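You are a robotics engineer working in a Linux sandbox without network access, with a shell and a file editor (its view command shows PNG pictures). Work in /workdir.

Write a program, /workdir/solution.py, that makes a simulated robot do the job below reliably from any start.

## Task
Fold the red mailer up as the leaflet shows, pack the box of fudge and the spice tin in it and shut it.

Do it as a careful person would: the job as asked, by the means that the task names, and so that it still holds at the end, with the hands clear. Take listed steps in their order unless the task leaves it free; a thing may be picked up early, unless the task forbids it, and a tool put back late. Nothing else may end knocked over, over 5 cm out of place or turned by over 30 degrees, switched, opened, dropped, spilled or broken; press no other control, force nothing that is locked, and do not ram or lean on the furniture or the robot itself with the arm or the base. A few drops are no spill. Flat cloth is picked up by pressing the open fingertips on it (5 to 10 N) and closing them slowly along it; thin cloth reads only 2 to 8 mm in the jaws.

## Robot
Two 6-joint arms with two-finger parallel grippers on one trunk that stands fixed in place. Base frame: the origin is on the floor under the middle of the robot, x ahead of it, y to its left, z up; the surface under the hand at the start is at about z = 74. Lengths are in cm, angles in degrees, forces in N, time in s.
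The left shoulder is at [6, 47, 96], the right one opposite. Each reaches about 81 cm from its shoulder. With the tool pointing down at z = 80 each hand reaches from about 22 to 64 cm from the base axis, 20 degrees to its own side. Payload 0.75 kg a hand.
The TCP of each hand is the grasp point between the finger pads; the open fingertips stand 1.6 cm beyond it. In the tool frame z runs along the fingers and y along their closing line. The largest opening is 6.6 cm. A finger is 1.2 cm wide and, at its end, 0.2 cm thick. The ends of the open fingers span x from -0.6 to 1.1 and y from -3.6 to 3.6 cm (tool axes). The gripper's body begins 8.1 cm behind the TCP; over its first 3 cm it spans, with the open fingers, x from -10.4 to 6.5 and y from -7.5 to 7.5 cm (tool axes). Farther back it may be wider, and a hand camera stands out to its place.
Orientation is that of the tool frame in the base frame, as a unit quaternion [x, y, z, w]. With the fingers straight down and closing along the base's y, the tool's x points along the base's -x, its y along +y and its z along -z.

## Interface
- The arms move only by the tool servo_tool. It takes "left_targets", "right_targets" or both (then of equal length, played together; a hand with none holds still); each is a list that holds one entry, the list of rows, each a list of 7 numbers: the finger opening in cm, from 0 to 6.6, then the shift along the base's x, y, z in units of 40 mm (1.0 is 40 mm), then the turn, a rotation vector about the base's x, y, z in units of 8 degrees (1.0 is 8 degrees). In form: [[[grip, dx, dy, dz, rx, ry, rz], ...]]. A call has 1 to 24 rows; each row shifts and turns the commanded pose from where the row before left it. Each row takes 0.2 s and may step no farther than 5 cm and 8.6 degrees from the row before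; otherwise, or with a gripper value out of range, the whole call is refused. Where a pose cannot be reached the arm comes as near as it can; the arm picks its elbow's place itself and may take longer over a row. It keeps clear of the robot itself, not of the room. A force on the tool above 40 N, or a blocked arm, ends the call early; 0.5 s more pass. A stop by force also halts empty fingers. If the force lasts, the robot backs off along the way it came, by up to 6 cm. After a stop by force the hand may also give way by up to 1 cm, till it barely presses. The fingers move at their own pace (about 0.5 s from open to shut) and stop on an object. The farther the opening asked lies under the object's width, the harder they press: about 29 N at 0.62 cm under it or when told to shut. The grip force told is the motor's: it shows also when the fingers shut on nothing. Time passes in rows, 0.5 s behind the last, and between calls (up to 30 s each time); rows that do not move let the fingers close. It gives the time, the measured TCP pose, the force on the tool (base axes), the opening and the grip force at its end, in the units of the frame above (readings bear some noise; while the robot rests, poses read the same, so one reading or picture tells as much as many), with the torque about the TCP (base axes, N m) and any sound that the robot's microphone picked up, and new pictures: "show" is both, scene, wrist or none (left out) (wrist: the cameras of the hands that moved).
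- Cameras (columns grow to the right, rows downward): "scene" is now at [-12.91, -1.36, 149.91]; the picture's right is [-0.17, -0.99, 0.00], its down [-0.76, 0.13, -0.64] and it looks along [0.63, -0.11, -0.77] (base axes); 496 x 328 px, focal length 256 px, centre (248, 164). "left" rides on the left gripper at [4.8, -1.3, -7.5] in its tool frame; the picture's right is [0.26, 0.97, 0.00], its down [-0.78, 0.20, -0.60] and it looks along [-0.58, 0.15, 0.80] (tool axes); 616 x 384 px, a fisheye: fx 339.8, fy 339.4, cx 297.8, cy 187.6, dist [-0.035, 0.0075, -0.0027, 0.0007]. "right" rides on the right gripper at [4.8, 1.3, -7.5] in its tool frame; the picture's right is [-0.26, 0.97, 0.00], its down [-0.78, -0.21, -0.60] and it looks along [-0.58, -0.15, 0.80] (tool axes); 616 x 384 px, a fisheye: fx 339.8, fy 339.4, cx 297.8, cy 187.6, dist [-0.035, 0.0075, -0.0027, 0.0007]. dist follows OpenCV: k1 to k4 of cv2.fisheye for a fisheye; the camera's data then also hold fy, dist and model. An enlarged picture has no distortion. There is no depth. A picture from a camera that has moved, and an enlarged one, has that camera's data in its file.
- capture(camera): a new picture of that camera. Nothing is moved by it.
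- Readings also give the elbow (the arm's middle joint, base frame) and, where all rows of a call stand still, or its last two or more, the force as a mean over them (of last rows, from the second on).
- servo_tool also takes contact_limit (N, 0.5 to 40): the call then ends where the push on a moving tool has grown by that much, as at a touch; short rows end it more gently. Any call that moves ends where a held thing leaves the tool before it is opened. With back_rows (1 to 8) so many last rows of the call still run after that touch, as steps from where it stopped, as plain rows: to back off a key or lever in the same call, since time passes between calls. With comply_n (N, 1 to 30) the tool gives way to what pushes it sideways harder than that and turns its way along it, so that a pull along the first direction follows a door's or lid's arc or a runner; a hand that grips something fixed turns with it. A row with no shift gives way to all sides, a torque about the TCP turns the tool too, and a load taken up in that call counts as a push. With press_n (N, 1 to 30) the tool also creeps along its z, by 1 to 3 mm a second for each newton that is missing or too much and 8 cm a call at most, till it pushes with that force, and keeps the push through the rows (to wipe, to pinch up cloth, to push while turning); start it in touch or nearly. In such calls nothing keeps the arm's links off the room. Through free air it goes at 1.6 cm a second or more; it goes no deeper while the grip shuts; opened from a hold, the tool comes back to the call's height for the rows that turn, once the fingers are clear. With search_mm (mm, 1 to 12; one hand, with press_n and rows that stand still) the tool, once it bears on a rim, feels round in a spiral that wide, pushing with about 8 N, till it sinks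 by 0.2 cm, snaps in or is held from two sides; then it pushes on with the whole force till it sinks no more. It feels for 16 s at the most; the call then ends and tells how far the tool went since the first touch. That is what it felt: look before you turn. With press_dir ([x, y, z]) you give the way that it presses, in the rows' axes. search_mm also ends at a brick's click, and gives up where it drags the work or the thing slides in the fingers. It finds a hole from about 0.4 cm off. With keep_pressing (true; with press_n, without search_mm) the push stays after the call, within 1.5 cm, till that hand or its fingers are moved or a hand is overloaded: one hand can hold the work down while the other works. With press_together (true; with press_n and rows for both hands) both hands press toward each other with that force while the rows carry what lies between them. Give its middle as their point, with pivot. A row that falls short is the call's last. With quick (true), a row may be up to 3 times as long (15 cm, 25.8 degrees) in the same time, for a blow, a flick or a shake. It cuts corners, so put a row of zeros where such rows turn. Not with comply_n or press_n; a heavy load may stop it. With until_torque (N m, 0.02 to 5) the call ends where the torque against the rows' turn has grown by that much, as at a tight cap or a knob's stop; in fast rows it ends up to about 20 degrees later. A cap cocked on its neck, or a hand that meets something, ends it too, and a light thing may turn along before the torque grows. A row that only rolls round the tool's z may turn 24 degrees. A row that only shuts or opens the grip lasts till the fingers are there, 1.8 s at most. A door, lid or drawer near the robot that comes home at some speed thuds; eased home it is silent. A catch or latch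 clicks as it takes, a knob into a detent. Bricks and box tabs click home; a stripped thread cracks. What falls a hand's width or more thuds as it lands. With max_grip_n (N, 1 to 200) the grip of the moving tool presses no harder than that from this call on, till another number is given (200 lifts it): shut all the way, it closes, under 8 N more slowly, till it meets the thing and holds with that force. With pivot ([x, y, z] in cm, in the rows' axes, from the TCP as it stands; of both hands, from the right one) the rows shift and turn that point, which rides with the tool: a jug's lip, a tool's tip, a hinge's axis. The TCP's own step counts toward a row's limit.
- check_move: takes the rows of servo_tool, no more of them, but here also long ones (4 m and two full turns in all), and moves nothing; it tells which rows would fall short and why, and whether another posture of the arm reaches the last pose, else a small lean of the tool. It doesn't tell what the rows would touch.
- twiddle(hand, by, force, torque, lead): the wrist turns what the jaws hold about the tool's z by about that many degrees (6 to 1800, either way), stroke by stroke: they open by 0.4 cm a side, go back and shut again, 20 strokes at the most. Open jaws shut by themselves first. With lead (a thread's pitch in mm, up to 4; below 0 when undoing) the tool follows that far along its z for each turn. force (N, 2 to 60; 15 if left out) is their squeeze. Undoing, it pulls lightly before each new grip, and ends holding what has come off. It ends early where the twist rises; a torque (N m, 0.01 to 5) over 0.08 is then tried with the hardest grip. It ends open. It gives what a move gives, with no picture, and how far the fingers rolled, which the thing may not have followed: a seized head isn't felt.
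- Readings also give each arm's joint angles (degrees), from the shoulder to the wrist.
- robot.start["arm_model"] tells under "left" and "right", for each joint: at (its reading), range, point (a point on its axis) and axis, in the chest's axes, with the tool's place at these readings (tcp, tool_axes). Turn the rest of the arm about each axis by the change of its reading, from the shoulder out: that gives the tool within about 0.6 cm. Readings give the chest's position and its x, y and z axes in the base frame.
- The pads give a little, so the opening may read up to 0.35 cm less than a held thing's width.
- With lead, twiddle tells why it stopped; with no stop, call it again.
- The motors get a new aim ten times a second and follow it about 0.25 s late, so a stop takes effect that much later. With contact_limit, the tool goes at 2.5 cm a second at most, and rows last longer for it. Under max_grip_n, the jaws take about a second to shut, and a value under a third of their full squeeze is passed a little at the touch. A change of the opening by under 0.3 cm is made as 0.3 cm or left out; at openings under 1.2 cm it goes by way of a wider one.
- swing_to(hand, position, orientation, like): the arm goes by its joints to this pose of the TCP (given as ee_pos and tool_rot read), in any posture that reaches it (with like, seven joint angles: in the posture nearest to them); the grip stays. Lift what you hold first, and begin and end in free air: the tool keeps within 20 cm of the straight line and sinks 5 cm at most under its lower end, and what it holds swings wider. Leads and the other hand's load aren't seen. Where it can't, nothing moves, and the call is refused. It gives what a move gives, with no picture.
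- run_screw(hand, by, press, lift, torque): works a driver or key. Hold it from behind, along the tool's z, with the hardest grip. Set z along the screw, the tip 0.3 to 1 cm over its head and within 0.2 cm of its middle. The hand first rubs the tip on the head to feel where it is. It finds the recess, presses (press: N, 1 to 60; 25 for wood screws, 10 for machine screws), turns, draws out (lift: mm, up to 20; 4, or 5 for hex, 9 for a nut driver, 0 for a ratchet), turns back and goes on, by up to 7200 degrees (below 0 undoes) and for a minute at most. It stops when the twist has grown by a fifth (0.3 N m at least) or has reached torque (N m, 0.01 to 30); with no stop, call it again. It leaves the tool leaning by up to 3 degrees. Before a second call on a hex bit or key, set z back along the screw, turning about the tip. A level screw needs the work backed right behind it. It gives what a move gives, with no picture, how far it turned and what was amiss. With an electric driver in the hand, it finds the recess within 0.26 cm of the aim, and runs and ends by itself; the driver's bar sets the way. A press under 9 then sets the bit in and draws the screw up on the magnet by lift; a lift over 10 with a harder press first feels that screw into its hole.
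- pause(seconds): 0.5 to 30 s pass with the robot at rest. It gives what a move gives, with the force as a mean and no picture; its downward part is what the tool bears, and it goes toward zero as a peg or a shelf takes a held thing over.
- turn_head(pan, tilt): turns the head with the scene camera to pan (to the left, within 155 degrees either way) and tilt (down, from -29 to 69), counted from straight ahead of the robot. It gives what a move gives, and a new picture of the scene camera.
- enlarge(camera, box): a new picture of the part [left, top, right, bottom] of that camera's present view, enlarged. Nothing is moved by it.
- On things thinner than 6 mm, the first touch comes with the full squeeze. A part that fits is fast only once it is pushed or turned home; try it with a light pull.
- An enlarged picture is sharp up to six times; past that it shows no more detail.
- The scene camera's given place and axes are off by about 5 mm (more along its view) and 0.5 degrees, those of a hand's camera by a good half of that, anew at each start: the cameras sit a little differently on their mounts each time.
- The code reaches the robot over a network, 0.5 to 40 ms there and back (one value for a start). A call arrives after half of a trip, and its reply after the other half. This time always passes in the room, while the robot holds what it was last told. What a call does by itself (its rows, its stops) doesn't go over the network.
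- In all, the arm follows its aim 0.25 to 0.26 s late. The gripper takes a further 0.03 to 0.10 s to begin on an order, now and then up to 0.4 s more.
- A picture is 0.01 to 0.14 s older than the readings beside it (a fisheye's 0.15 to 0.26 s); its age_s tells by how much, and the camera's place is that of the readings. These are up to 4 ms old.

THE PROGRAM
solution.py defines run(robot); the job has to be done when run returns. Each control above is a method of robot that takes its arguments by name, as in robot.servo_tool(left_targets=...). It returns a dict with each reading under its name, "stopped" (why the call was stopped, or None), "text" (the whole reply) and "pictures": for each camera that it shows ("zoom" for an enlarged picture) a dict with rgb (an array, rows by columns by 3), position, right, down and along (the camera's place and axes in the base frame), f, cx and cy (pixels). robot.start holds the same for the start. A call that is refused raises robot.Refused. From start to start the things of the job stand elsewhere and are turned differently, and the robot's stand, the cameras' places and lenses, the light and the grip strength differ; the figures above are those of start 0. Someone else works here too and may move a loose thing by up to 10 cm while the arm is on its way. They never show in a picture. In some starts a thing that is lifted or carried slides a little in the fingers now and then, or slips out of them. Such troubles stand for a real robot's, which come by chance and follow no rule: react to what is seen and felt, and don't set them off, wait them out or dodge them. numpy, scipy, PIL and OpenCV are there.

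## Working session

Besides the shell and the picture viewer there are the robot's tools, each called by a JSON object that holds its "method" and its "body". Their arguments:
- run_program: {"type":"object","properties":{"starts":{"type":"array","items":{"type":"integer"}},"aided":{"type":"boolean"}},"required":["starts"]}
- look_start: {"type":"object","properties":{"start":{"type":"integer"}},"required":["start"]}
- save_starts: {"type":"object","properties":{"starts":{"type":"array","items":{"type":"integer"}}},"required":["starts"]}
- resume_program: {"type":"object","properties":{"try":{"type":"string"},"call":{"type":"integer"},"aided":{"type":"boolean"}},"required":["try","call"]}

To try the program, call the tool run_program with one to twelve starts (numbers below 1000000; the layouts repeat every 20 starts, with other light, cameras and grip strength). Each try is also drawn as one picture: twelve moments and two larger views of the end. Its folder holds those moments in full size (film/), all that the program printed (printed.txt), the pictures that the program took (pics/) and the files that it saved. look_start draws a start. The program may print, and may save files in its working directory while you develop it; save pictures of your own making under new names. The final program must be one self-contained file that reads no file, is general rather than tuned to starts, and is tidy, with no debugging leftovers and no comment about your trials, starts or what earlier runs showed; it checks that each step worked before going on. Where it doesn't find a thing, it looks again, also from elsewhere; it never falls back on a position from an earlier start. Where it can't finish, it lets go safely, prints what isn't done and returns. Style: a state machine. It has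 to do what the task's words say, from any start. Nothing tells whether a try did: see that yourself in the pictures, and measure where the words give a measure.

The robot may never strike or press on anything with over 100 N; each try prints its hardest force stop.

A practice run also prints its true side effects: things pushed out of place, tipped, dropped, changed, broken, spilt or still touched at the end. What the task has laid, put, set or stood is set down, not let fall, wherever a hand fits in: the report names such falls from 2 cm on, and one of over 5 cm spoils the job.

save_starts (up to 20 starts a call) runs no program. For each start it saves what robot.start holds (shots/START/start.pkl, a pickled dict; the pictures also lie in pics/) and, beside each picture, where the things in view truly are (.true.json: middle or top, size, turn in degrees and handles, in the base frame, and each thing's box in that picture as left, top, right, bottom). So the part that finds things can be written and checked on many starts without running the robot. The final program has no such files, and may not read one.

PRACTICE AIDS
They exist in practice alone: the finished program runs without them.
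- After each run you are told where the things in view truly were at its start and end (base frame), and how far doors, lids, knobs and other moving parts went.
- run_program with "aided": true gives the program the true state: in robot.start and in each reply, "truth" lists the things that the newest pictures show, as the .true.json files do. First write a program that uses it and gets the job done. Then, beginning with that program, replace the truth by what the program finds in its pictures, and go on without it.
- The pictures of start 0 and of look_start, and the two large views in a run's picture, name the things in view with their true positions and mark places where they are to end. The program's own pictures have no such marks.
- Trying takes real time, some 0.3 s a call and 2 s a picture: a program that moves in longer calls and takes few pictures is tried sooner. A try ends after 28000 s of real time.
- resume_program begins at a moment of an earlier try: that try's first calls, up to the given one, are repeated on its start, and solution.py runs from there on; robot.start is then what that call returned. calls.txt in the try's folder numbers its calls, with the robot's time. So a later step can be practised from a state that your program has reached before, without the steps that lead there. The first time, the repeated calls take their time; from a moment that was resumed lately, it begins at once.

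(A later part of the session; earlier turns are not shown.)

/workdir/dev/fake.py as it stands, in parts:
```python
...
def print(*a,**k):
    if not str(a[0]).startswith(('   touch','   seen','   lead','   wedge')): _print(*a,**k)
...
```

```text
truly, at the end (base frame, cm): red mailer middle [35.6, 8.9, 74.1], turned -103.0 degrees; box of fudge middle [36.7, 12.7, 75.2], turned -14.0 degrees; red mailer left wall top middle [37.5, 17.2, 80.7], turned to 80.9 degrees (shut 90.0, open 0.0); red mailer left outer wall middle [37.6, 17.5, 77.4], turned to 89.6 degrees (shut 90.0, open 0.0); red mailer left lid wing middle [37.5, 16.4, 78.0], turned to 90.3 degrees (shut 90.0, open 0.0); red mailer left inner wall middle [37.5, 16.8, 77.6], turned to 98.4 degrees (shut 90.0, open 0.0); red mailer right wall top middle [33.7, 0.6, 80.7], turned to 80.3 degrees (shut 90.0, open 0.0); red mailer lid middle [35.7, 8.9, 80.4], turned to 91.5 degrees (shut 90.0, open 0.0); red mailer front wall middle [30.3, 10.1, 77.4], turned to 89.3 degrees (shut 90.0, open 0.0); red mailer tuck flap middle [30.6, 10.0, 77.3], turned to 88.1 degrees (shut 90.0, open 0.0); red mailer right outer wall middle [33.7, 0.3, 77.4], turned to 89.6 degrees (shut 90.0, open 0.0); red mailer right back ear middle [36.6, -0.1, 77.2], turned to 89.5 degrees (shut 90.0, open 0.0); red mailer right inner wall middle [33.8, 1.0, 77.6], turned to 98.9 degrees (shut 90.0, open 0.0); red mailer right front ear middle [30.8, 1.3, 77.3], turned to 89.5 degrees (shut 90.0, open 0.0); red mailer right lid wing middle [34.2, 1.9, 78.1], turned to 103.3 degrees (shut 90.0, open 0.0); red mailer back wall middle [40.8, 7.7, 77.4], turned to 91.1 degrees (shut 90.0, open 0.0)
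truly, parts that move: red mailer right front ear turns from 90 (shut) to 0 (open) degrees: -0 at the start, -27.4 to 172 on the way, 89.5 at the end; red mailer right inner wall turns from 90 (shut) to 0 (open) degrees: 0 at the start, 0 to 109.7 on the way, 98.9 at the end; red mailer right wall top turns from 90 (shut) to 0 (open) degrees: 0 at the start, -1.1 to 98.4 on the way, 80.3 at the end; red mailer right outer wall turns from 90 (shut) to 0 (open) degrees: -0 at the start, -0 to 90.4 on the way, 89.6 at the end; red mailer back wall turns from 90 (shut) to 0 (open) degrees: -0 at the start, -0 to 91.2 on the way, 91.1 at the end; red mailer lid turns from 90 (shut) to 0 (open) degrees: -0 at the start, -1.4 to 91.5 on the way, 91.5 at the end; red mailer left back ear turns from 90 (shut) to 0 (open) degrees: 0 at the start, 0 to 166.3 on the way, 89.5 at the end; red mailer left lid wing turns from 90 (shut) to 0 (open) degrees: 0 at the start, 0 to 172 on the way, 90.3 at the end
The mailer is folded, packed and shut.

start 1006: the program ran to its end; ended at 1477 s after 839 calls; force stops 0; side effects: none; picture: runs/061_start1006/film.png
truly, at the start (base frame, cm): red mailer middle [23.8, 14.0, 74.1], turned -87.0 degrees; box of fudge middle [40.4, -4.7, 74.9], turned 109.0 degrees; red mailer inside top [24.2, 14.0, 74.3], turned -87.0 degrees; spice tin middle [52.3, -6.3, 74.9], turned -115.0 degrees; red mailer left back ear middle [31.7, 25.3, 74.1], turned to 0.0 degrees (shut 90.0, open 0.0); red mailer left lid wing middle [40.4, 24.9, 74.1], turned to 0.0 degrees (shut 90.0, open 0.0); red mailer back wall middle [32.4, 14.4, 74.1], turned to -0.0 degrees (shut 90.0, open 0.0); red mailer lid middle [40.9, 14.8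, 74.1], turned to -0.0 degrees (shut 90.0, open 0.0); red mailer left outer wall middle [23.2, 26.1, 74.1], turned to -0.0 degrees (shut 90.0, open 0.0); red mailer left wall top middle [23.0, 29.6, 74.1], turned to 0.0 degrees (shut 90.0, open 0.0); red mailer tuck flap middle [49.0, 15.2, 74.1], turned to -0.0 degrees (shut 90.0, open 0.0); red mailer left inner wall middle [22.8, 33.2, 74.1], turned to 0.0 degrees (shut 90.0, open 0.0); red mailer right inner wall middle [24.7, -5.2, 74.1], turned to 0.0 degrees (shut 90.0, open 0.0); red mailer right wall top middle [24.6, -1.7, 74.1], turned to 0.0 degrees (shut 90.0, open 0.0); red mailer right lid wing middle [41.4, 4.7, 74.1], turned to 0.0 degrees (shut 90.0, open 0.0); red mailer right outer wall middle [24.4, 1.9, 74.1], turned to -0.0 degrees (shut 90.0, open 0.0)
truly, at the end (base frame, cm): red mailer middle [35.7, 11.0, 74.1], turned -98.0 degrees; box of fudge middle [36.3, 14.7, 75.2], turned -8.0 degrees; red mailer inside top [36.1, 11.0, 74.3], turned -98.0 degrees; spice tin middle [35.3, 9.2, 75.2], turned 35.0 degrees; red mailer left wall top middle [36.8, 19.5, 80.7], turned to 82.2 degrees (shut 90.0, open 0.0); red mailer left front ear middle [33.8, 19.9, 77.3], turned to 89.5 degrees (shut 90.0, open 0.0); red mailer left outer wall middle [36.9, 19.8, 77.4], turned to 89.6 degrees (shut 90.0, open 0.0); red mailer left inner wall middle [36.8, 19.1, 77.5], turned to 97.1 degrees (shut 90.0, open 0.0); red mailer left lid wing middle [36.8, 18.4, 78.0], turned to 96.8 degrees (shut 90.0, open 0.0); red mailer left back ear middle [39.7, 19.1, 77.2], turned to 89.5 degrees (shut 90.0, open 0.0); red mailer lid middle [35.7, 11.0, 80.4], turned to 91.5 degrees (shut 90.0, open 0.0); red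 mailer front wall middle [30.3, 11.8, 77.4], turned to 89.3 degrees (shut 90.0, open 0.0); red mailer tuck flap middle [30.6, 11.7, 77.3], turned to 88.1 degrees (shut 90.0, open 0.0); red mailer right wall top middle [34.5, 2.6, 80.7], turned to 80.4 degrees (shut 90.0, open 0.0); red mailer back wall middle [40.9, 10.3, 77.4], turned to 91.0 degrees (shut 90.0, open 0.0); red mailer right outer wall middle [34.4, 2.3, 77.4], turned to 89.7 degrees (shut 90.0, open 0.0)
truly, parts that move: red mailer left back ear turns from 90 (shut) to 0 (open) degrees: 0 at the start, 0 to 166.2 on the way, 89.5 at the end; red mailer left lid wing turns from 90 (shut) to 0 (open) degrees: 0 at the start, 0 to 172 on the way, 96.8 at the end; red mailer back wall turns from 90 (shut) to 0 (open) degrees: -0 at the start, -0 to 91.2 on the way, 91 at the end; red mailer lid turns from 90 (shut) to 0 (open) degrees: -0 at the start, -30.7 to 91.5 on the way, 91.5 at the end; red mailer left outer wall turns from 90 (shut) to 0 (open) degrees: -0 at the start, -0.1 to 90.4 on the way, 89.6 at the end; red mailer left wall top turns from 90 (shut) to 0 (open) degrees: 0 at the start, -0.6 to 98 on the way, 82.2 at the end; red mailer tuck flap turns from 90 (shut) to 0 (open) degrees: -0 at the start, -0 to 119.4 on the way, 88.1 at the end; red mailer left inner wall turns from 90 (shut) to 0 (open) degrees: 0 at the start, 0 to 110.3 on the way, 97.1 at the end
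Trouble at 'pack the fudge and the tin': the box of fudge is not where it was.
Trouble at 'pack the fudge and the tin': stopped in row 9 (left hand): the held thing left the tool; the commanded pose is now the measured one.
The mailer is folded, packed and shut.

start 1007: the program ran to its end; ended at 1188 s after 709 calls; force stops 0; side effects: none; picture: runs/061_start1007/film.png
truly, at the start (base frame, cm): red mailer middle [35.7, 18.1, 74.1], turned -80.0 degrees; box of fudge middle [60.3, -8.1, 74.9], turned -101.0 degrees; red mailer inside top [36.1, 18.2, 74.3], turned -80.0 degrees; spice tin middle [40.7, -13.2, 74.9], turned -173.0 degrees; red mailer left lid wing middle [50.9, 31.0, 74.1], turned to 0.0 degrees (shut 90.0, open 0.0); red mailer left back ear middle [42.2, 30.3, 74.1], turned to 0.0 degrees (shut 90.0, open 0.0); red mailer lid middle [52.6, 21.1, 74.1], turned to -0.0 degrees (shut 90.0, open 0.0); red mailer back wall middle [44.3, 19.6, 74.1], turned to -0.0 degrees (shut 90.0, open 0.0); red mailer left outer wall middle [33.6, 30.0, 74.1], turned to -0.0 degrees (shut 90.0, open 0.0); red mailer left wall top middle [33.0, 33.6, 74.1], turned to 0.0 degrees (shut 90.0, open 0.0); red mailer left inner wall middle [32.4, 37.0, 74.1], turned to 0.0 degrees (shut 90.0, open 0.0); red mailer tuck flap middle [60.6, 22.5, 74.1], turned to -0.0 degrees (shut 90.0, open 0.0); red mailer left front ear middle [25.5, 27.3, 74.1], turned to -0.0 degrees (shut 90.0, open 0.0); red mailer right lid wing middle [54.4, 11.1, 74.1], turned to 0.0 degrees (shut 90.0, open 0.0); red mailer right back ear middle [46.0, 8.9, 74.1], turned to 0.0 degrees (shut 90.0, open 0.0); red mailer front wall middle [27.2, 16.6, 74.1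], turned to 0.0 degrees (shut 90.0, open 0.0)
truly, at the end (base frame, cm): red mailer middle [35.6, 9.6, 74.1], turned -101.0 degrees; box of fudge middle [36.5, 13.2, 75.2], turned -12.0 degrees; red mailer left wall top middle [37.2, 17.9, 80.7], turned to 83.7 degrees (shut 90.0, open 0.0); red mailer left outer wall middle [37.3, 18.3, 77.4], turned to 89.6 degrees (shut 90.0, open 0.0); red mailer left lid wing middle [37.2, 17.0, 78.0], turned to 91.7 degrees (shut 90.0, open 0.0); red mailer left inner wall middle [37.2, 17.6, 77.5], turned to 95.6 degrees (shut 90.0, open 0.0); red mailer right wall top middle [34.0, 1.2, 80.7], turned to 81.0 degrees (shut 90.0, open 0.0); red mailer lid middle [35.6, 9.6, 80.4], turned to 91.5 degrees (shut 90.0, open 0.0); red mailer front wall middle [30.3, 10.6, 77.4], turned to 89.3 degrees (shut 90.0, open 0.0); red mailer tuck flap middle [30.6, 10.6, 77.3], turned to 88.1 degrees (shut 90.0, open 0.0); red mailer right outer wall middle [33.9, 0.9, 77.4], turned to 89.6 degrees (shut 90.0, open 0.0); red mailer right back ear middle [36.9, 0.7, 77.2], turned to 89.5 degrees (shut 90.0, open 0.0); red mailer right inner wall middle [34.0, 1.6, 77.6], turned to 98.3 degrees (shut 90.0, open 0.0); red mailer right front ear middle [31.0, 1.8, 77.3], turned to 89.5 degrees (shut 90.0, open 0.0); red mailer right lid wing middle [34.4, 2.5, 78.1], turned to 103.3 degrees (shut 90.0, open 0.0); red mailer back wall middle [40.8, 8.6, 77.4], turned to 91.0 degrees (shut 90.0, open 0.0)
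truly, parts that move: red mailer left lid wing turns from 90 (shut) to 0 (open) degrees: 0 at the start, -0.3 to 172 on the way, 91.7 at the end; red mailer left back ear turns from 90 (shut) to 0 (open) degrees: 0 at the start, 0 to 165.5 on the way, 89.5 at the end; red mailer lid turns from 90 (shut) to 0 (open) degrees: -0 at the start, -2.3 to 91.5 on the way, 91.5 at the end; red mailer back wall turns from 90 (shut) to 0 (open) degrees: -0 at the start, -0 to 91.2 on the way, 91 at the end; red mailer left outer wall turns from 90 (shut) to 0 (open) degrees: -0 at the start, -0.6 to 90.4 on the way, 89.6 at the end; red mailer left wall top turns from 90 (shut) to 0 (open) degrees: 0 at the start, 0 to 98.5 on the way, 83.7 at the end; red mailer left inner wall turns from 90 (shut) to 0 (open) degrees: 0 at the start, -0.2 to 101.3 on the way, 95.6 at the end; red mailer tuck flap turns from 90 (shut) to 0 (open) degrees: -0 at the start, -0 to 115.9 on the way, 88.1 at the end
Trouble at 'pack the fudge and the tin': stopped in row 5 (right hand): the held thing left the tool; the commanded pose is now the measured one.
The mailer is folded, packed and shut.

start 1008: the program ran to its end; ended at 1185 s after 711 calls; force stops 1, the hardest at 40 N; side effects: none; picture: runs/061_start1008/film.png
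truly, at the start (base frame, cm): red mailer middle [28.2, -2.3, 74.1], turned -119.0 degrees; box of fudge middle [24.6, -32.7, 74.9], turned 44.0 degrees; red mailer inside top [28.5, -2.5, 74.3], turned -119.0 degrees; spice tin middle [42.5, -28.7, 74.9], turned 133.0 degrees; red mailer back wall middle [35.8, -6.4, 74.1], turned to -0.0 degrees (shut 90.0, open 0.0); red mailer front wall middle [20.6, 1.9, 74.1], turned to 0.0 degrees (shut 90.0, open 0.0); red mailer left outer wall middle [34.0, 8.4, 74.1], turned to -0.0 degrees (shut 90.0, open 0.0); red mailer left back ear middle [40.9, 3.2, 74.1], turned to 0.0 degrees (shut 90.0, open 0.0); red mailer left front ear middle [25.9, 11.4, 74.1], turned to -0.0 degrees (shut 90.0, open 0.0); red mailer left wall top middle [35.7, 11.5, 74.1], turned to 0.0 degrees (shut 90.0, open 0.0); red mailer right outer wall middle [22.4, -12.9, 74.1], turned to -0.0 degrees (shut 90.0, open 0.0); red mailer right back ear middle [30.4, -15.9, 74.1], turned to 0.0 degrees (shut 90.0, open 0.0); red mailer right front ear middle [15.5, -7.7, 74.1], turned to -0.0 degrees (shut 90.0, open 0.0); red mailer left inner wall middle [37.4, 14.6, 74.1], turned to 0.0 degrees (shut 90.0, open 0.0); red mailer lid middle [43.2, -10.5, 74.1], turned to -0.0 degrees (shut 90.0, open 0.0); red mailer right wall top middle [20.7, -16.0, 74.1], turned to 0.0 degrees (shut 90.0, open 0.0)
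truly, at the end (base frame, cm): red mailer middle [37.9, 11.2, 74.1], turned -98.0 degrees; red mailer inside top [38.3, 11.1, 74.3], turned -98.0 degrees; red mailer left wall top middle [39.1, 19.6, 80.7], turned to 83.8 degrees (shut 90.0, open 0.0); red mailer left front ear middle [36.0, 20.0, 77.3], turned to 89.5 degrees (shut 90.0, open 0.0); red mailer left outer wall middle [39.1, 19.9, 77.4], turned to 89.6 degrees (shut 90.0, open 0.0); red mailer left lid wing middle [39.1, 18.7, 78.0], turned to 92.9 degrees (shut 90.0, open 0.0); red mailer left inner wall middle [39.0, 19.2, 77.5], turned to 95.5 degrees (shut 90.0, open 0.0); red mailer left back ear middle [42.0, 19.2, 77.2], turned to 89.5 degrees (shut 90.0, open 0.0); red mailer lid middle [37.9, 11.2, 80.4], turned to 91.5 degrees (shut 90.0, open 0.0); red mailer front wall middle [32.5, 11.9, 77.4], turned to 89.3 degrees (shut 90.0, open 0.0); red mailer tuck flap middle [32.8, 11.9, 77.3], turned to 88.1 degrees (shut 90.0, open 0.0); red mailer right wall top middle [36.7, 2.7, 80.7], turned to 84.4 degrees (shut 90.0, open 0.0); red mailer back wall middle [43.2, 10.4, 77.4], turned to 91.1 degrees (shut 90.0, open 0.0); red mailer right outer wall middle [36.7, 2.4, 77.4], turned to 89.6 degrees (shut 90.0, open 0.0); red mailer right front ear middle [33.7, 3.2, 77.3], turned to 89.5 degrees (shut 90.0, open 0.0); red mailer right inner wall middle [36.8, 3.1, 77.5], turned to 94.9 degrees (shut 90.0, open 0.0)
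truly, parts that move: red mailer back wall turns from 90 (shut) to 0 (open) degrees: -0 at the start, -0.2 to 91.2 on the way, 91.1 at the end; red mailer front wall turns from 90 (shut) to 0 (open) degrees: 0 at the start, 0 to 143.8 on the way, 89.3 at the end; red mailer left outer wall turns from 90 (shut) to 0 (open) degrees: -0 at the start, -0.3 to 90.4 on the way, 89.6 at the end; red mailer left back ear turns from 90 (shut) to 0 (open) degrees: 0 at the start, 0 to 167.1 on the way, 89.5 at the end; red mailer left front ear turns from 90 (shut) to 0 (open) degrees: -0 at the start, -20.3 to 172 on the way, 89.5 at the end; red mailer left wall top turns from 90 (shut) to 0 (open) degrees: 0 at the start, -0.1 to 99 on the way, 83.8 at the end; red mailer right outer wall turns from 90 (shut) to 0 (open) degrees: -0 at the start, -1.4 to 90.5 on the way, 89.6 at the end; red mailer right back ear turns from 90 (shut) to 0 (open) degrees: 0 at the start, 0 to 160.6 on the way, 89.5 at the end
Trouble at 'fold the front wall up': stopped in row 18 (left hand): the force on the tool passed its limit at 40 N (the readings are from after the stop); the commanded pose is now the measured one.
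The mailer is folded, packed and shut.

start 1009: the program ran to its end; ended at 1176 s after 681 calls; force stops 0; side effects: none; picture: runs/061_start1009/film.png
truly, at the start (base frame, cm): red mailer middle [35.1, 18.1, 74.1], turned -123.0 degrees; box of fudge middle [41.1, -9.7, 74.9], turned 100.0 degrees; red mailer inside top [35.4, 17.9, 74.3], turned -123.0 degrees; spice tin middle [53.4, -7.6, 74.9], turned -18.0 degrees; red mailer right lid wing middle [43.9, 0.3, 74.1], turned to 0.0 degrees (shut 90.0, open 0.0); red mailer right back ear middle [36.2, 4.3, 74.1], turned to 0.0 degrees (shut 90.0, open 0.0); red mailer right inner wall middle [24.5, 2.0, 74.1], turned to 0.0 degrees (shut 90.0, open 0.0); red mailer right wall top middle [26.5, 5.0, 74.1], turned to 0.0 degrees (shut 90.0, open 0.0); red mailer right outer wall middle [28.4, 8.0, 74.1], turned to -0.0 degrees (shut 90.0, open 0.0); red mailer lid middle [49.4, 8.7, 74.1], turned to -0.0 degrees (shut 90.0, open 0.0); red mailer back wall middle [42.3, 13.4, 74.1], turned to -0.0 degrees (shut 90.0, open 0.0); red mailer front wall middle [27.8, 22.8, 74.1], turned to 0.0 degrees (shut 90.0, open 0.0); red mailer left front ear middle [33.9, 31.9, 74.1], turned to -0.0 degrees (shut 90.0, open 0.0); red mailer left outer wall middle [41.7, 28.2, 74.1], turned to -0.0 degrees (shut 90.0, open 0.0); red mailer tuck flap middle [56.2, 4.3, 74.1], turned to -0.0 degrees (shut 90.0, open 0.0); red mailer left wall top middle [43.6, 31.2, 74.1], turned to 0.0 degrees (shut 90.0, open 0.0)
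truly, at the end (base frame, cm): red mailer middle [35.8, 8.1, 74.1], turned -103.0 degrees; box of fudge middle [36.8, 12.1, 75.2], turned 166.0 degrees; red mailer inside top [36.2, 8.1, 74.3], turned -103.0 degrees; spice tin middle [35.1, 6.1, 75.2], turned -112.0 degrees; red mailer left wall top middle [37.7, 16.4, 80.7], turned to 82.0 degrees (shut 90.0, open 0.0); red mailer left outer wall middle [37.8, 16.8, 77.4], turned to 89.6 degrees (shut 90.0, open 0.0); red mailer left lid wing middle [37.6, 15.6, 78.0], turned to 90.6 degrees (shut 90.0, open 0.0); red mailer left inner wall middle [37.6, 16.1, 77.5], turned to 97.3 degrees (shut 90.0, open 0.0); red mailer left back ear middle [40.6, 15.8, 77.2], turned to 89.5 degrees (shut 90.0, open 0.0); red mailer right wall top middle [33.9, -0.2, 80.7], turned to 80.6 degrees (shut 90.0, open 0.0); red mailer lid middle [35.8, 8.1, 80.4], turned to 91.5 degrees (shut 90.0, open 0.0); red mailer front wall middle [30.5, 9.4, 77.4], turned to 89.3 degrees (shut 90.0, open 0.0); red mailer tuck flap middle [30.8, 9.3, 77.3], turned to 88.1 degrees (shut 90.0, open 0.0); red mailer right outer wall middle [33.8, -0.5, 77.4], turned to 89.6 degrees (shut 90.0, open 0.0); red mailer right back ear middle [36.7, -0.8, 77.2], turned to 89.5 degrees (shut 90.0, open 0.0); red mailer right inner wall middle [33.9, 0.2, 77.6], turned to 98.7 degrees (shut 90.0, open 0.0)
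truly, parts that move: red mailer right lid wing turns from 90 (shut) to 0 (open) degrees: 0 at the start, 0 to 172 on the way, 103.3 at the end; red mailer right back ear turns from 90 (shut) to 0 (open) degrees: 0 at the start, 0 to 165.7 on the way, 89.5 at the end; red mailer right inner wall turns from 90 (shut) to 0 (open) degrees: 0 at the start, -0.1 to 107.7 on the way, 98.7 at the end; red mailer right wall top turns from 90 (shut) to 0 (open) degrees: 0 at the start, -0.9 to 99.4 on the way, 80.6 at the end; red mailer right outer wall turns from 90 (shut) to 0 (open) degrees: -0 at the start, -0.1 to 90.5 on the way, 89.6 at the end; red mailer lid turns from 90 (shut) to 0 (open) degrees: -0 at the start, -1.7 to 91.5 on the way, 91.5 at the end; red mailer back wall turns from 90 (shut) to 0 (open) degrees: -0 at the start, -0.1 to 91.2 on the way, 91.1 at the end; red mailer front wall turns from 90 (shut) to 0 (open) degrees: 0 at the start, 0 to 147.1 on the way, 89.3 at the end
Trouble at 'pack the fudge and the tin': the spice tin is not where it was.
The mailer is folded, packed and shut.

start 1010: the program ran to its end; ended at 1287 s after 794 calls; force stops 0; side effects: none; picture: runs/061_start1010/film.png
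truly, at the start (base frame, cm): red mailer middle [33.0, 22.6, 74.1], turned -88.0 degrees; box of fudge middle [44.4, -1.9, 74.9], turned -110.0 degrees; red mailer inside top [33.4, 22.6, 74.3], turned -88.0 degrees; spice tin middle [53.8, -3.9, 74.9], turned 113.0 degrees; red mailer back wall middle [41.7, 22.9, 74.1], turned to -0.0 degrees (shut 90.0, open 0.0); red mailer left outer wall middle [32.5, 34.7, 74.1], turned to -0.0 degrees (shut 90.0, open 0.0); red mailer left back ear middle [41.0, 33.8, 74.1], turned to 0.0 degrees (shut 90.0, open 0.0); red mailer front wall middle [24.4, 22.2, 74.1], turned to 0.0 degrees (shut 90.0, open 0.0); red mailer left wall top middle [32.3, 38.2, 74.1], turned to 0.0 degrees (shut 90.0, open 0.0); red mailer left front ear middle [24.0, 33.1, 74.1], turned to -0.0 degrees (shut 90.0, open 0.0); red mailer lid middle [50.1, 23.3, 74.1], turned to -0.0 degrees (shut 90.0, open 0.0); red mailer right back ear middle [42.0, 12.1, 74.1], turned to 0.0 degrees (shut 90.0, open 0.0); red mailer left lid wing middle [49.7, 33.4, 74.1], turned to 0.0 degrees (shut 90.0, open 0.0); red mailer left inner wall middle [32.2, 41.8, 74.1], turned to 0.0 degrees (shut 90.0, open 0.0); red mailer right outer wall middle [33.5, 10.5, 74.1], turned to -0.0 degrees (shut 90.0, open 0.0); red mailer right front ear middle [24.9, 11.3, 74.1], turned to -0.0 degrees (shut 90.0, open 0.0)
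truly, at the end (base frame, cm): red mailer middle [36.7, 12.9, 74.1], turned -92.0 degrees; box of fudge middle [37.0, 16.5, 75.2], turned -3.0 degrees; red mailer inside top [37.1, 12.9, 74.3], turned -92.0 degrees; spice tin middle [37.0, 11.0, 75.2], turned 155.0 degrees; red mailer left wall top middle [37.0, 21.4, 80.7], turned to 81.3 degrees (shut 90.0, open 0.0); red mailer left outer wall middle [37.1, 21.8, 77.4], turned to 89.6 degrees (shut 90.0, open 0.0); red mailer left lid wing middle [37.2, 20.6, 78.0], turned to 91.4 degrees (shut 90.0, open 0.0); red mailer left inner wall middle [37.0, 21.1, 77.6], turned to 98.0 degrees (shut 90.0, open 0.0); red mailer left back ear middle [40.0, 21.3, 77.2], turned to 89.5 degrees (shut 90.0, open 0.0); red mailer lid middle [36.8, 12.9, 80.4], turned to 91.5 degrees (shut 90.0, open 0.0); red mailer front wall middle [31.3, 13.1, 77.4], turned to 89.3 degrees (shut 90.0, open 0.0); red mailer tuck flap middle [31.6, 13.1, 77.3], turned to 88.1 degrees (shut 90.0, open 0.0); red mailer back wall middle [42.1, 12.7, 77.4], turned to 91.0 degrees (shut 90.0, open 0.0); red mailer right wall top middle [36.4, 4.4, 80.7], turned to 81.4 degrees (shut 90.0, open 0.0); red mailer right lid wing middle [36.6, 5.8, 78.1], turned to 103.2 degrees (shut 90.0, open 0.0); red mailer right outer wall middle [36.4, 4.1, 77.4], turned to 89.6 degrees (shut 90.0, open 0.0)
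truly, parts that move: red mailer back wall turns from 90 (shut) to 0 (open) degrees: -0 at the start, -0 to 91.1 on the way, 91 at the end; red mailer left outer wall turns from 90 (shut) to 0 (open) degrees: -0 at the start, -0 to 90.5 on the way, 89.6 at the end; red mailer left back ear turns from 90 (shut) to 0 (open) degrees: 0 at the start, 0 to 165 on the way, 89.5 at the end; red mailer front wall turns from 90 (shut) to 0 (open) degrees: 0 at the start, 0 to 146.3 on the way, 89.3 at the end; red mailer left wall top turns from 90 (shut) to 0 (open) degrees: 0 at the start, -1.6 to 98.6 on the way, 81.3 at the end; red mailer left front ear turns from 90 (shut) to 0 (open) degrees: -0 at the start, -27.3 to 172 on the way, 89.5 at the end; red mailer lid turns from 90 (shut) to 0 (open) degrees: -0 at the start, -2.4 to 91.5 on the way, 91.5 at the end; red mailer right back ear turns from 90 (shut) to 0 (open) degrees: 0 at the start, 0 to 170.1 on the way, 89.6 at the end
Trouble at 'pack the fudge and the tin': the spice tin is not where it was.
Trouble at 'pack the fudge and the tin': the spice tin is not where it was.
Trouble at 'pack the fudge and the tin': did not find the spice tin.
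The mailer is folded, packed and shut.

start 1011: the program ran to its end; ended at 1204 s after 698 calls; force stops 0; side effects: none; picture: runs/061_start1011/film.png
truly, at the start (base frame, cm): red mailer middle [42.8, 9.5, 74.1], turned -170.0 degrees; box of fudge middle [45.7, -31.1, 74.9], turned -58.0 degrees; red mailer inside top [42.8, 9.1, 74.3], turned -170.0 degrees; spice tin middle [49.4, -21.6, 74.9], turned 179.0 degrees; red mailer right outer wall middle [30.9, 7.4, 74.1], turned to -0.0 degrees (shut 90.0, open 0.0); red mailer right wall top middle [27.3, 6.7, 74.1], turned to 0.0 degrees (shut 90.0, open 0.0); red mailer right front ear middle [30.6, 16.0, 74.1], turned to -0.0 degrees (shut 90.0, open 0.0); red mailer right back ear middle [33.6, -0.8, 74.1], turned to 0.0 degrees (shut 90.0, open 0.0); red mailer right inner wall middle [23.9, 6.1, 74.1], turned to 0.0 degrees (shut 90.0, open 0.0); red mailer front wall middle [41.3, 18.0, 74.1], turned to 0.0 degrees (shut 90.0, open 0.0); red mailer back wall middle [44.3, 1.0, 74.1], turned to -0.0 degrees (shut 90.0, open 0.0); red mailer right lid wing middle [35.8, -9.2, 74.1], turned to 0.0 degrees (shut 90.0, open 0.0); red mailer tuck flap middle [47.2, -15.4, 74.1], turned to -0.0 degrees (shut 90.0, open 0.0); red mailer lid middle [45.8, -7.4, 74.1], turned to -0.0 degrees (shut 90.0, open 0.0); red mailer left front ear middle [52.0, 19.8, 74.1], turned to -0.0 degrees (shut 90.0, open 0.0); red mailer left outer wall middle [54.7, 11.6, 74.1], turned to -0.0 degrees (shut 90.0, open 0.0)
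truly, at the end (base frame, cm): red mailer middle [34.0, 6.6, 74.1], turned -106.0 degrees; box of fudge middle [35.2, 10.3, 75.2], turned -15.0 degrees; spice tin middle [33.5, 4.4, 75.2], turned -170.0 degrees; red mailer left wall top middle [36.4, 14.8, 80.7], turned to 84.8 degrees (shut 90.0, open 0.0); red mailer left front ear middle [33.4, 15.6, 77.3], turned to 89.5 degrees (shut 90.0, open 0.0); red mailer right wall top middle [31.7, -1.6, 80.6], turned to 94.2 degrees (shut 90.0, open 0.0); red mailer left outer wall middle [36.5, 15.1, 77.4], turned to 89.6 degrees (shut 90.0, open 0.0); red mailer left inner wall middle [36.3, 14.4, 77.5], turned to 95.2 degrees (shut 90.0, open 0.0); red mailer left lid wing middle [36.3, 13.9, 78.0], turned to 91.6 degrees (shut 90.0, open 0.0); red mailer right outer wall middle [31.6, -1.9, 77.4], turned to 89.6 degrees (shut 90.0, open 0.0); red mailer right back ear middle [34.5, -2.4, 77.2], turned to 89.5 degrees (shut 90.0, open 0.0); red mailer left back ear middle [39.2, 14.0, 77.2], turned to 89.5 degrees (shut 90.0, open 0.0); red mailer right inner wall middle [31.8, -1.2, 77.4], turned to 85.1 degrees (shut 90.0, open 0.0); red mailer right lid wing middle [32.2, -0.3, 78.1], turned to 103.2 degrees (shut 90.0, open 0.0); red mailer right front ear middle [28.7, -0.8, 77.3], turned to 89.5 degrees (shut 90.0, open 0.0); red mailer lid middle [34.0, 6.6, 80.4], turned to 91.5 degrees (shut 90.0, open 0.0)
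truly, parts that move: red mailer right outer wall turns from 90 (shut) to 0 (open) degrees: -0 at the start, -5.2 to 90.5 on the way, 89.6 at the end; red mailer right wall top turns from 90 (shut) to 0 (open) degrees: 0 at the start, -0.1 to 99.3 on the way, 94.2 at the end; red mailer right front ear turns from 90 (shut) to 0 (open) degrees: -0 at the start, -24.8 to 172 on the way, 89.5 at the end; red mailer right back ear turns from 90 (shut) to 0 (open) degrees: 0 at the start, 0 to 168.3 on the way, 89.5 at the end; red mailer right inner wall turns from 90 (shut) to 0 (open) degrees: 0 at the start, 0 to 104.8 on the way, 85.1 at the end; red mailer front wall turns from 90 (shut) to 0 (open) degrees: 0 at the start, 0 to 145.4 on the way, 89.3 at the end; red mailer back wall turns from 90 (shut) to 0 (open) degrees: -0 at the start, -0.2 to 91.2 on the way, 91.1 at the end; red mailer right lid wing turns from 90 (shut) to 0 (open) degrees: 0 at the start, 0 to 172 on the way, 103.2 at the end
The mailer is folded, packed and shut.
```

```bash
cd /workdir; ls runs | tail -20; wc -l solution.py; ls runs/061_start1000 runs/061_start1000/pics | head -100; cat dev/mont.py
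```

```text
060_start190
060_start191
060_start192
060_start193
060_start194
060_start195
060_start196
060_start197
061_start1000
061_start1001
061_start1002
061_start1003
061_start1004
061_start1005
061_start1006
061_start1007
061_start1008
061_start1009
061_start1010
061_start1011
2752 solution.py
runs/061_start1000:
calls.txt
film
film.png
pics
printed.txt
solution.py

runs/061_start1000/pics:
000_left.json
000_left.png
000_right.json
000_right.png
000_scene.json
000_scene.png
001_scene.json
001_scene.png
002_left.json
002_left.png
002_right.json
002_right.png
003_left.json
003_left.png
003_right.json
003_right.png
005_left.json
005_left.png
005_right.json
005_right.png
006_left.json
006_left.png
006_right.json
006_right.png
008_left.json
008_left.png
008_right.json
008_right.png
011_zoom.json
011_zoom.png
012_zoom.json
012_zoom.png
014_zoom.json
014_zoom.png
015_zoom.json
015_zoom.png
016_zoom.json
016_zoom.png
017_scene.json
017_scene.png
025_right.json
025_right.png
027_right.json
027_right.png
048_scene.json
048_scene.png
054_left.json
054_left.png
056_left.json
056_left.png
074_scene.json
074_scene.png
076_zoom.json
076_zoom.png
077_scene.json
077_scene.png
082_zoom.json
082_zoom.png
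094_zoom.json
094_zoom.png
106_right.json
106_right.png
107_zoom.json
107_zoom.png
115_right.json
115_right.png
116_zoom.json
116_zoom.png
142_zoom.json
142_zoom.png
150_right.json
150_right.png
151_zoom.json
151_zoom.png
174_zoom.json
174_zoom.png
182_zoom.json
182_zoom.png
191_zoom.json
191_zoom.png
200_zoom.json
200_zoom.png
213_zoom.json
213_zoom.png
214_scene.json
214_scene.png
224_right.json
224_right.png
225_zoom.json
225_zoom.png
245_right.json
import sys,cv2,numpy as np,os
# usage: mont.py out cols scale files...
out=sys.argv[1]; cols=int(sys.argv[2]); sc=float(sys.argv[3]); fs=sys.argv[4:]
ims=[cv2.imread(f) for f in fs]
ims=[cv2.resize(i,None,fx=sc,fy=sc,interpolation=cv2.INTER_CUBIC if sc>1 else cv2.INTER_AREA) for i in ims]
H=max(i.shape[0] for i in ims); W=max(i.shape[1] for i in ims)
rows=(len(ims)+cols-1)//cols
M=np.zeros((rows*H,cols*W,3),np.uint8)
for k,(i,f) in enumerate(zip(ims,fs)):
    cv2.putText(i,os.path.basename(f)[:-4],(3,14),0,0.5,(0,255,255),1)
    M[k//cols*H:k//cols*H+i.shape[0],k%cols*W:k%cols*W+i.shape[1]]=i
cv2.imwrite(out,M)
```

```bash
cd /workdir; for s in 1000 1002 1004 1005 1007 1008; do echo == $s; ls runs/061_start$s/pics/*.png | xargs -n1 basename | tr '\n' ' ' | tail -c 600; echo; cat runs/061_start$s/printed.txt | head -40; done; ls runs/061_start1000/film
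```

```text
== 1000
ng 454_scene.png 468_right.png 469_zoom.png 487_right.png 488_zoom.png 538_zoom.png 539_scene.png 543_left.png 545_left.png 551_left.png 555_left.png 556_zoom.png 557_left.png 567_zoom.png 568_zoom.png 569_scene.png 575_zoom.png 582_zoom.png 583_scene.png 588_right.png 590_right.png 596_right.png 599_right.png 600_zoom.png 601_right.png 615_zoom.png 616_zoom.png 622_zoom.png 629_zoom.png 635_zoom.png 640_zoom.png 642_zoom.png 644_zoom.png 648_zoom.png 652_zoom.png 654_zoom.png 656_zoom.png 660_zoom.png 671_zoom.png 675_right.png 676_zoom.png 695_zoom.png 696_zoom.png 707_zoom.png 708_zoom.png 
The mailer is folded, packed and shut.
== 1002
ng 539_scene.png 541_zoom.png 542_zoom.png 548_left.png 550_left.png 552_left.png 558_left.png 561_left.png 562_zoom.png 563_left.png 574_zoom.png 575_zoom.png 576_scene.png 581_right.png 583_right.png 597_scene.png 606_zoom.png 613_zoom.png 614_scene.png 619_right.png 621_right.png 627_right.png 630_right.png 631_zoom.png 632_right.png 646_zoom.png 647_zoom.png 653_zoom.png 660_zoom.png 665_zoom.png 671_zoom.png 673_zoom.png 675_zoom.png 679_zoom.png 683_zoom.png 685_zoom.png 687_zoom.png 691_zoom.png 702_zoom.png 706_right.png 707_zoom.png 730_zoom.png 731_zoom.png 743_zoom.png 744_zoom.png 
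Trouble at 'pack the fudge and the tin': the box of fudge is not where it was.
The mailer is folded, packed and shut.
== 1004
ng 552_right.png 553_zoom.png 572_right.png 573_zoom.png 622_zoom.png 623_scene.png 627_left.png 629_left.png 635_left.png 639_left.png 640_zoom.png 641_left.png 652_zoom.png 653_zoom.png 654_scene.png 660_zoom.png 667_zoom.png 668_scene.png 673_right.png 675_right.png 681_right.png 684_right.png 685_zoom.png 686_scene.png 687_right.png 700_zoom.png 701_zoom.png 707_zoom.png 715_zoom.png 720_zoom.png 725_zoom.png 727_zoom.png 729_zoom.png 733_zoom.png 737_zoom.png 739_zoom.png 741_zoom.png 746_zoom.png 756_zoom.png 760_right.png 761_zoom.png 785_zoom.png 786_zoom.png 797_zoom.png 798_zoom.png 
The mailer is folded, packed and shut.
== 1005
ng 500_right.png 501_zoom.png 519_right.png 520_zoom.png 579_zoom.png 580_scene.png 585_left.png 587_left.png 593_left.png 596_left.png 597_zoom.png 598_left.png 609_zoom.png 610_zoom.png 611_scene.png 617_zoom.png 624_zoom.png 625_scene.png 630_right.png 632_right.png 634_right.png 640_right.png 643_right.png 644_zoom.png 645_right.png 659_zoom.png 660_zoom.png 666_zoom.png 673_zoom.png 678_zoom.png 684_zoom.png 686_zoom.png 688_zoom.png 692_zoom.png 696_zoom.png 698_zoom.png 700_zoom.png 704_zoom.png 715_zoom.png 719_right.png 720_zoom.png 744_zoom.png 745_zoom.png 757_zoom.png 758_zoom.png 
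The mailer is folded, packed and shut.
== 1007
ng 569_left.png 575_left.png 578_left.png 579_zoom.png 580_left.png 591_zoom.png 592_zoom.png 593_scene.png 599_zoom.png 606_zoom.png 607_scene.png 612_right.png 614_right.png 620_right.png 629_zoom.png 630_zoom.png 631_scene.png 633_zoom.png 634_zoom.png 640_right.png 642_right.png 648_right.png 651_right.png 652_zoom.png 653_right.png 667_zoom.png 668_zoom.png 674_zoom.png 681_zoom.png 686_zoom.png 692_zoom.png 694_zoom.png 696_zoom.png 700_zoom.png 704_zoom.png 706_zoom.png 708_zoom.png 712_zoom.png 722_zoom.png 727_right.png 728_zoom.png 747_zoom.png 748_zoom.png 760_zoom.png 761_zoom.png 
Trouble at 'pack the fudge and the tin': stopped in row 5 (right hand): the held thing left the tool; the commanded pose is now the measured one.
The mailer is folded, packed and shut.
== 1008
23_zoom.png 544_right.png 545_zoom.png 547_right.png 548_zoom.png 592_zoom.png 593_scene.png 599_zoom.png 606_zoom.png 607_scene.png 611_right.png 613_right.png 619_right.png 622_right.png 623_zoom.png 624_right.png 635_zoom.png 636_zoom.png 637_scene.png 642_right.png 644_right.png 650_right.png 653_right.png 654_zoom.png 655_right.png 669_zoom.png 670_zoom.png 676_zoom.png 683_zoom.png 688_zoom.png 694_zoom.png 696_zoom.png 698_zoom.png 702_zoom.png 706_zoom.png 708_zoom.png 710_zoom.png 714_zoom.png 724_zoom.png 729_right.png 730_zoom.png 752_zoom.png 753_zoom.png 765_zoom.png 766_zoom.png 
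Trouble at 'fold the front wall up': stopped in row 18 (left hand): the force on the tool passed its limit at 40 N (the readings are from after the stop); the commanded pose is now the measured one.
The mailer is folded, packed and shut.
00_0s.png
01_45s.png
02_78s.png
03_121s.png
04_193s.png
05_295s.png
06_433s.png
07_568s.png
08_678s.png
09_833s.png
10_914s.png
11_1102s.png
```

View /workdir/runs/061_start1008/film.png

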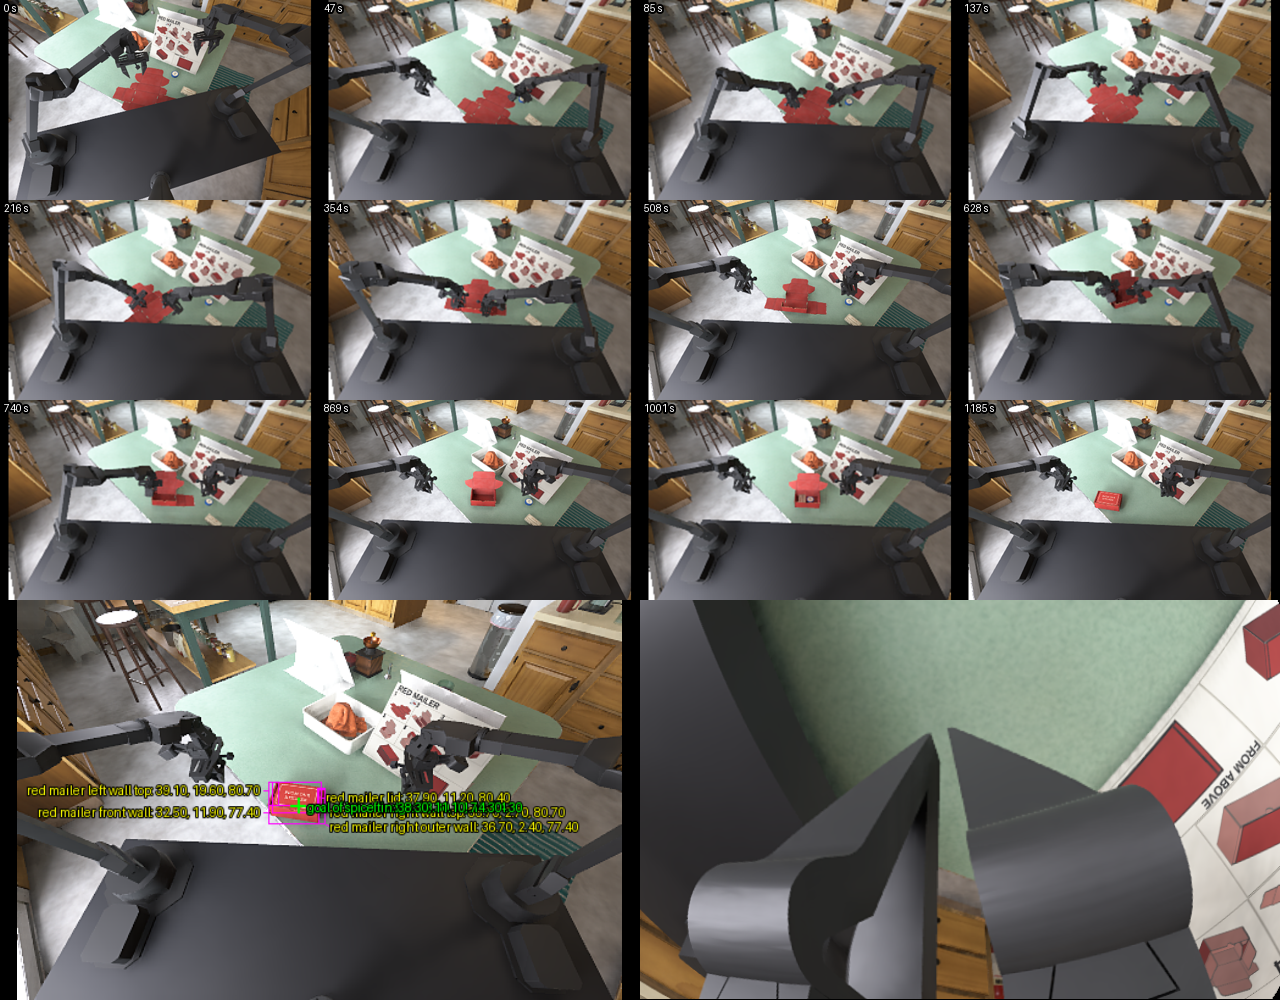

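```bash
cd /workdir; P=runs/061_start; python3 dev/mont.py /tmp/chk.png 4 0.55 ${P}1000/pics/615_zoom.png ${P}1000/pics/708_zoom.png ${P}1002/pics/646_zoom.png ${P}1002/pics/744_zoom.png ${P}1004/pics/700_zoom.png ${P}1004/pics/798_zoom.png ${P}1005/pics/659_zoom.png ${P}1005/pics/758_zoom.png ${P}1007/pics/667_zoom.png ${P}1007/pics/761_zoom.png ${P}1008/pics/669_zoom.png ${P}1008/pics/766_zoom.png; python3 -c "
import cv2;print(cv2.imread('/tmp/chk.png').shape)"; grep -n -i "force\|stopp" runs/061_start1000/calls.txt | head; grep -n -i "force\|stopp" runs/061_start1004/calls.txt | head; head -c 600 runs/061_start1000/calls.txt; cat runs/061_start1006/printed.txt
```

```text
(540, 1092, 3)
1 1.2 s turn_head
2 4.0 s servo_tool
3 7.0 s servo_tool
4 9.3 s servo_tool
5 13.3 s servo_tool
6 15.6 s servo_tool
7 19.6 s servo_tool
8 19.6 s enlarge
9 20.3 s enlarge
10 21.2 s servo_tool
11 21.2 s enlarge
12 21.5 s enlarge
13 21.9 s enlarge
14 26.9 s capture
15 30.5 s servo_tool
16 34.0 s servo_tool
17 37.5 s servo_tool
18 38.5 s servo_tool
19 39.6 s servo_tool
20 39.6 s capture
21 41.6 s servo_tool
22 41.6 s capture
23 43.5 s servo_tool
24 45.2 s servo_tool
25 46.1 s servo_tool
26 49.8 s servo_tool
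27 51.3 s servo_tool
28 56.3 s servo_tool
29 61.0 s servo_tool
30 62.7 s servo_tool
31 64.4 Trouble at 'pack the fudge and the tin': the box of fudge is not where it was.
Trouble at 'pack the fudge and the tin': stopped in row 9 (left hand): the held thing left the tool; the commanded pose is now the measured one.
The mailer is folded, packed and shut.
```

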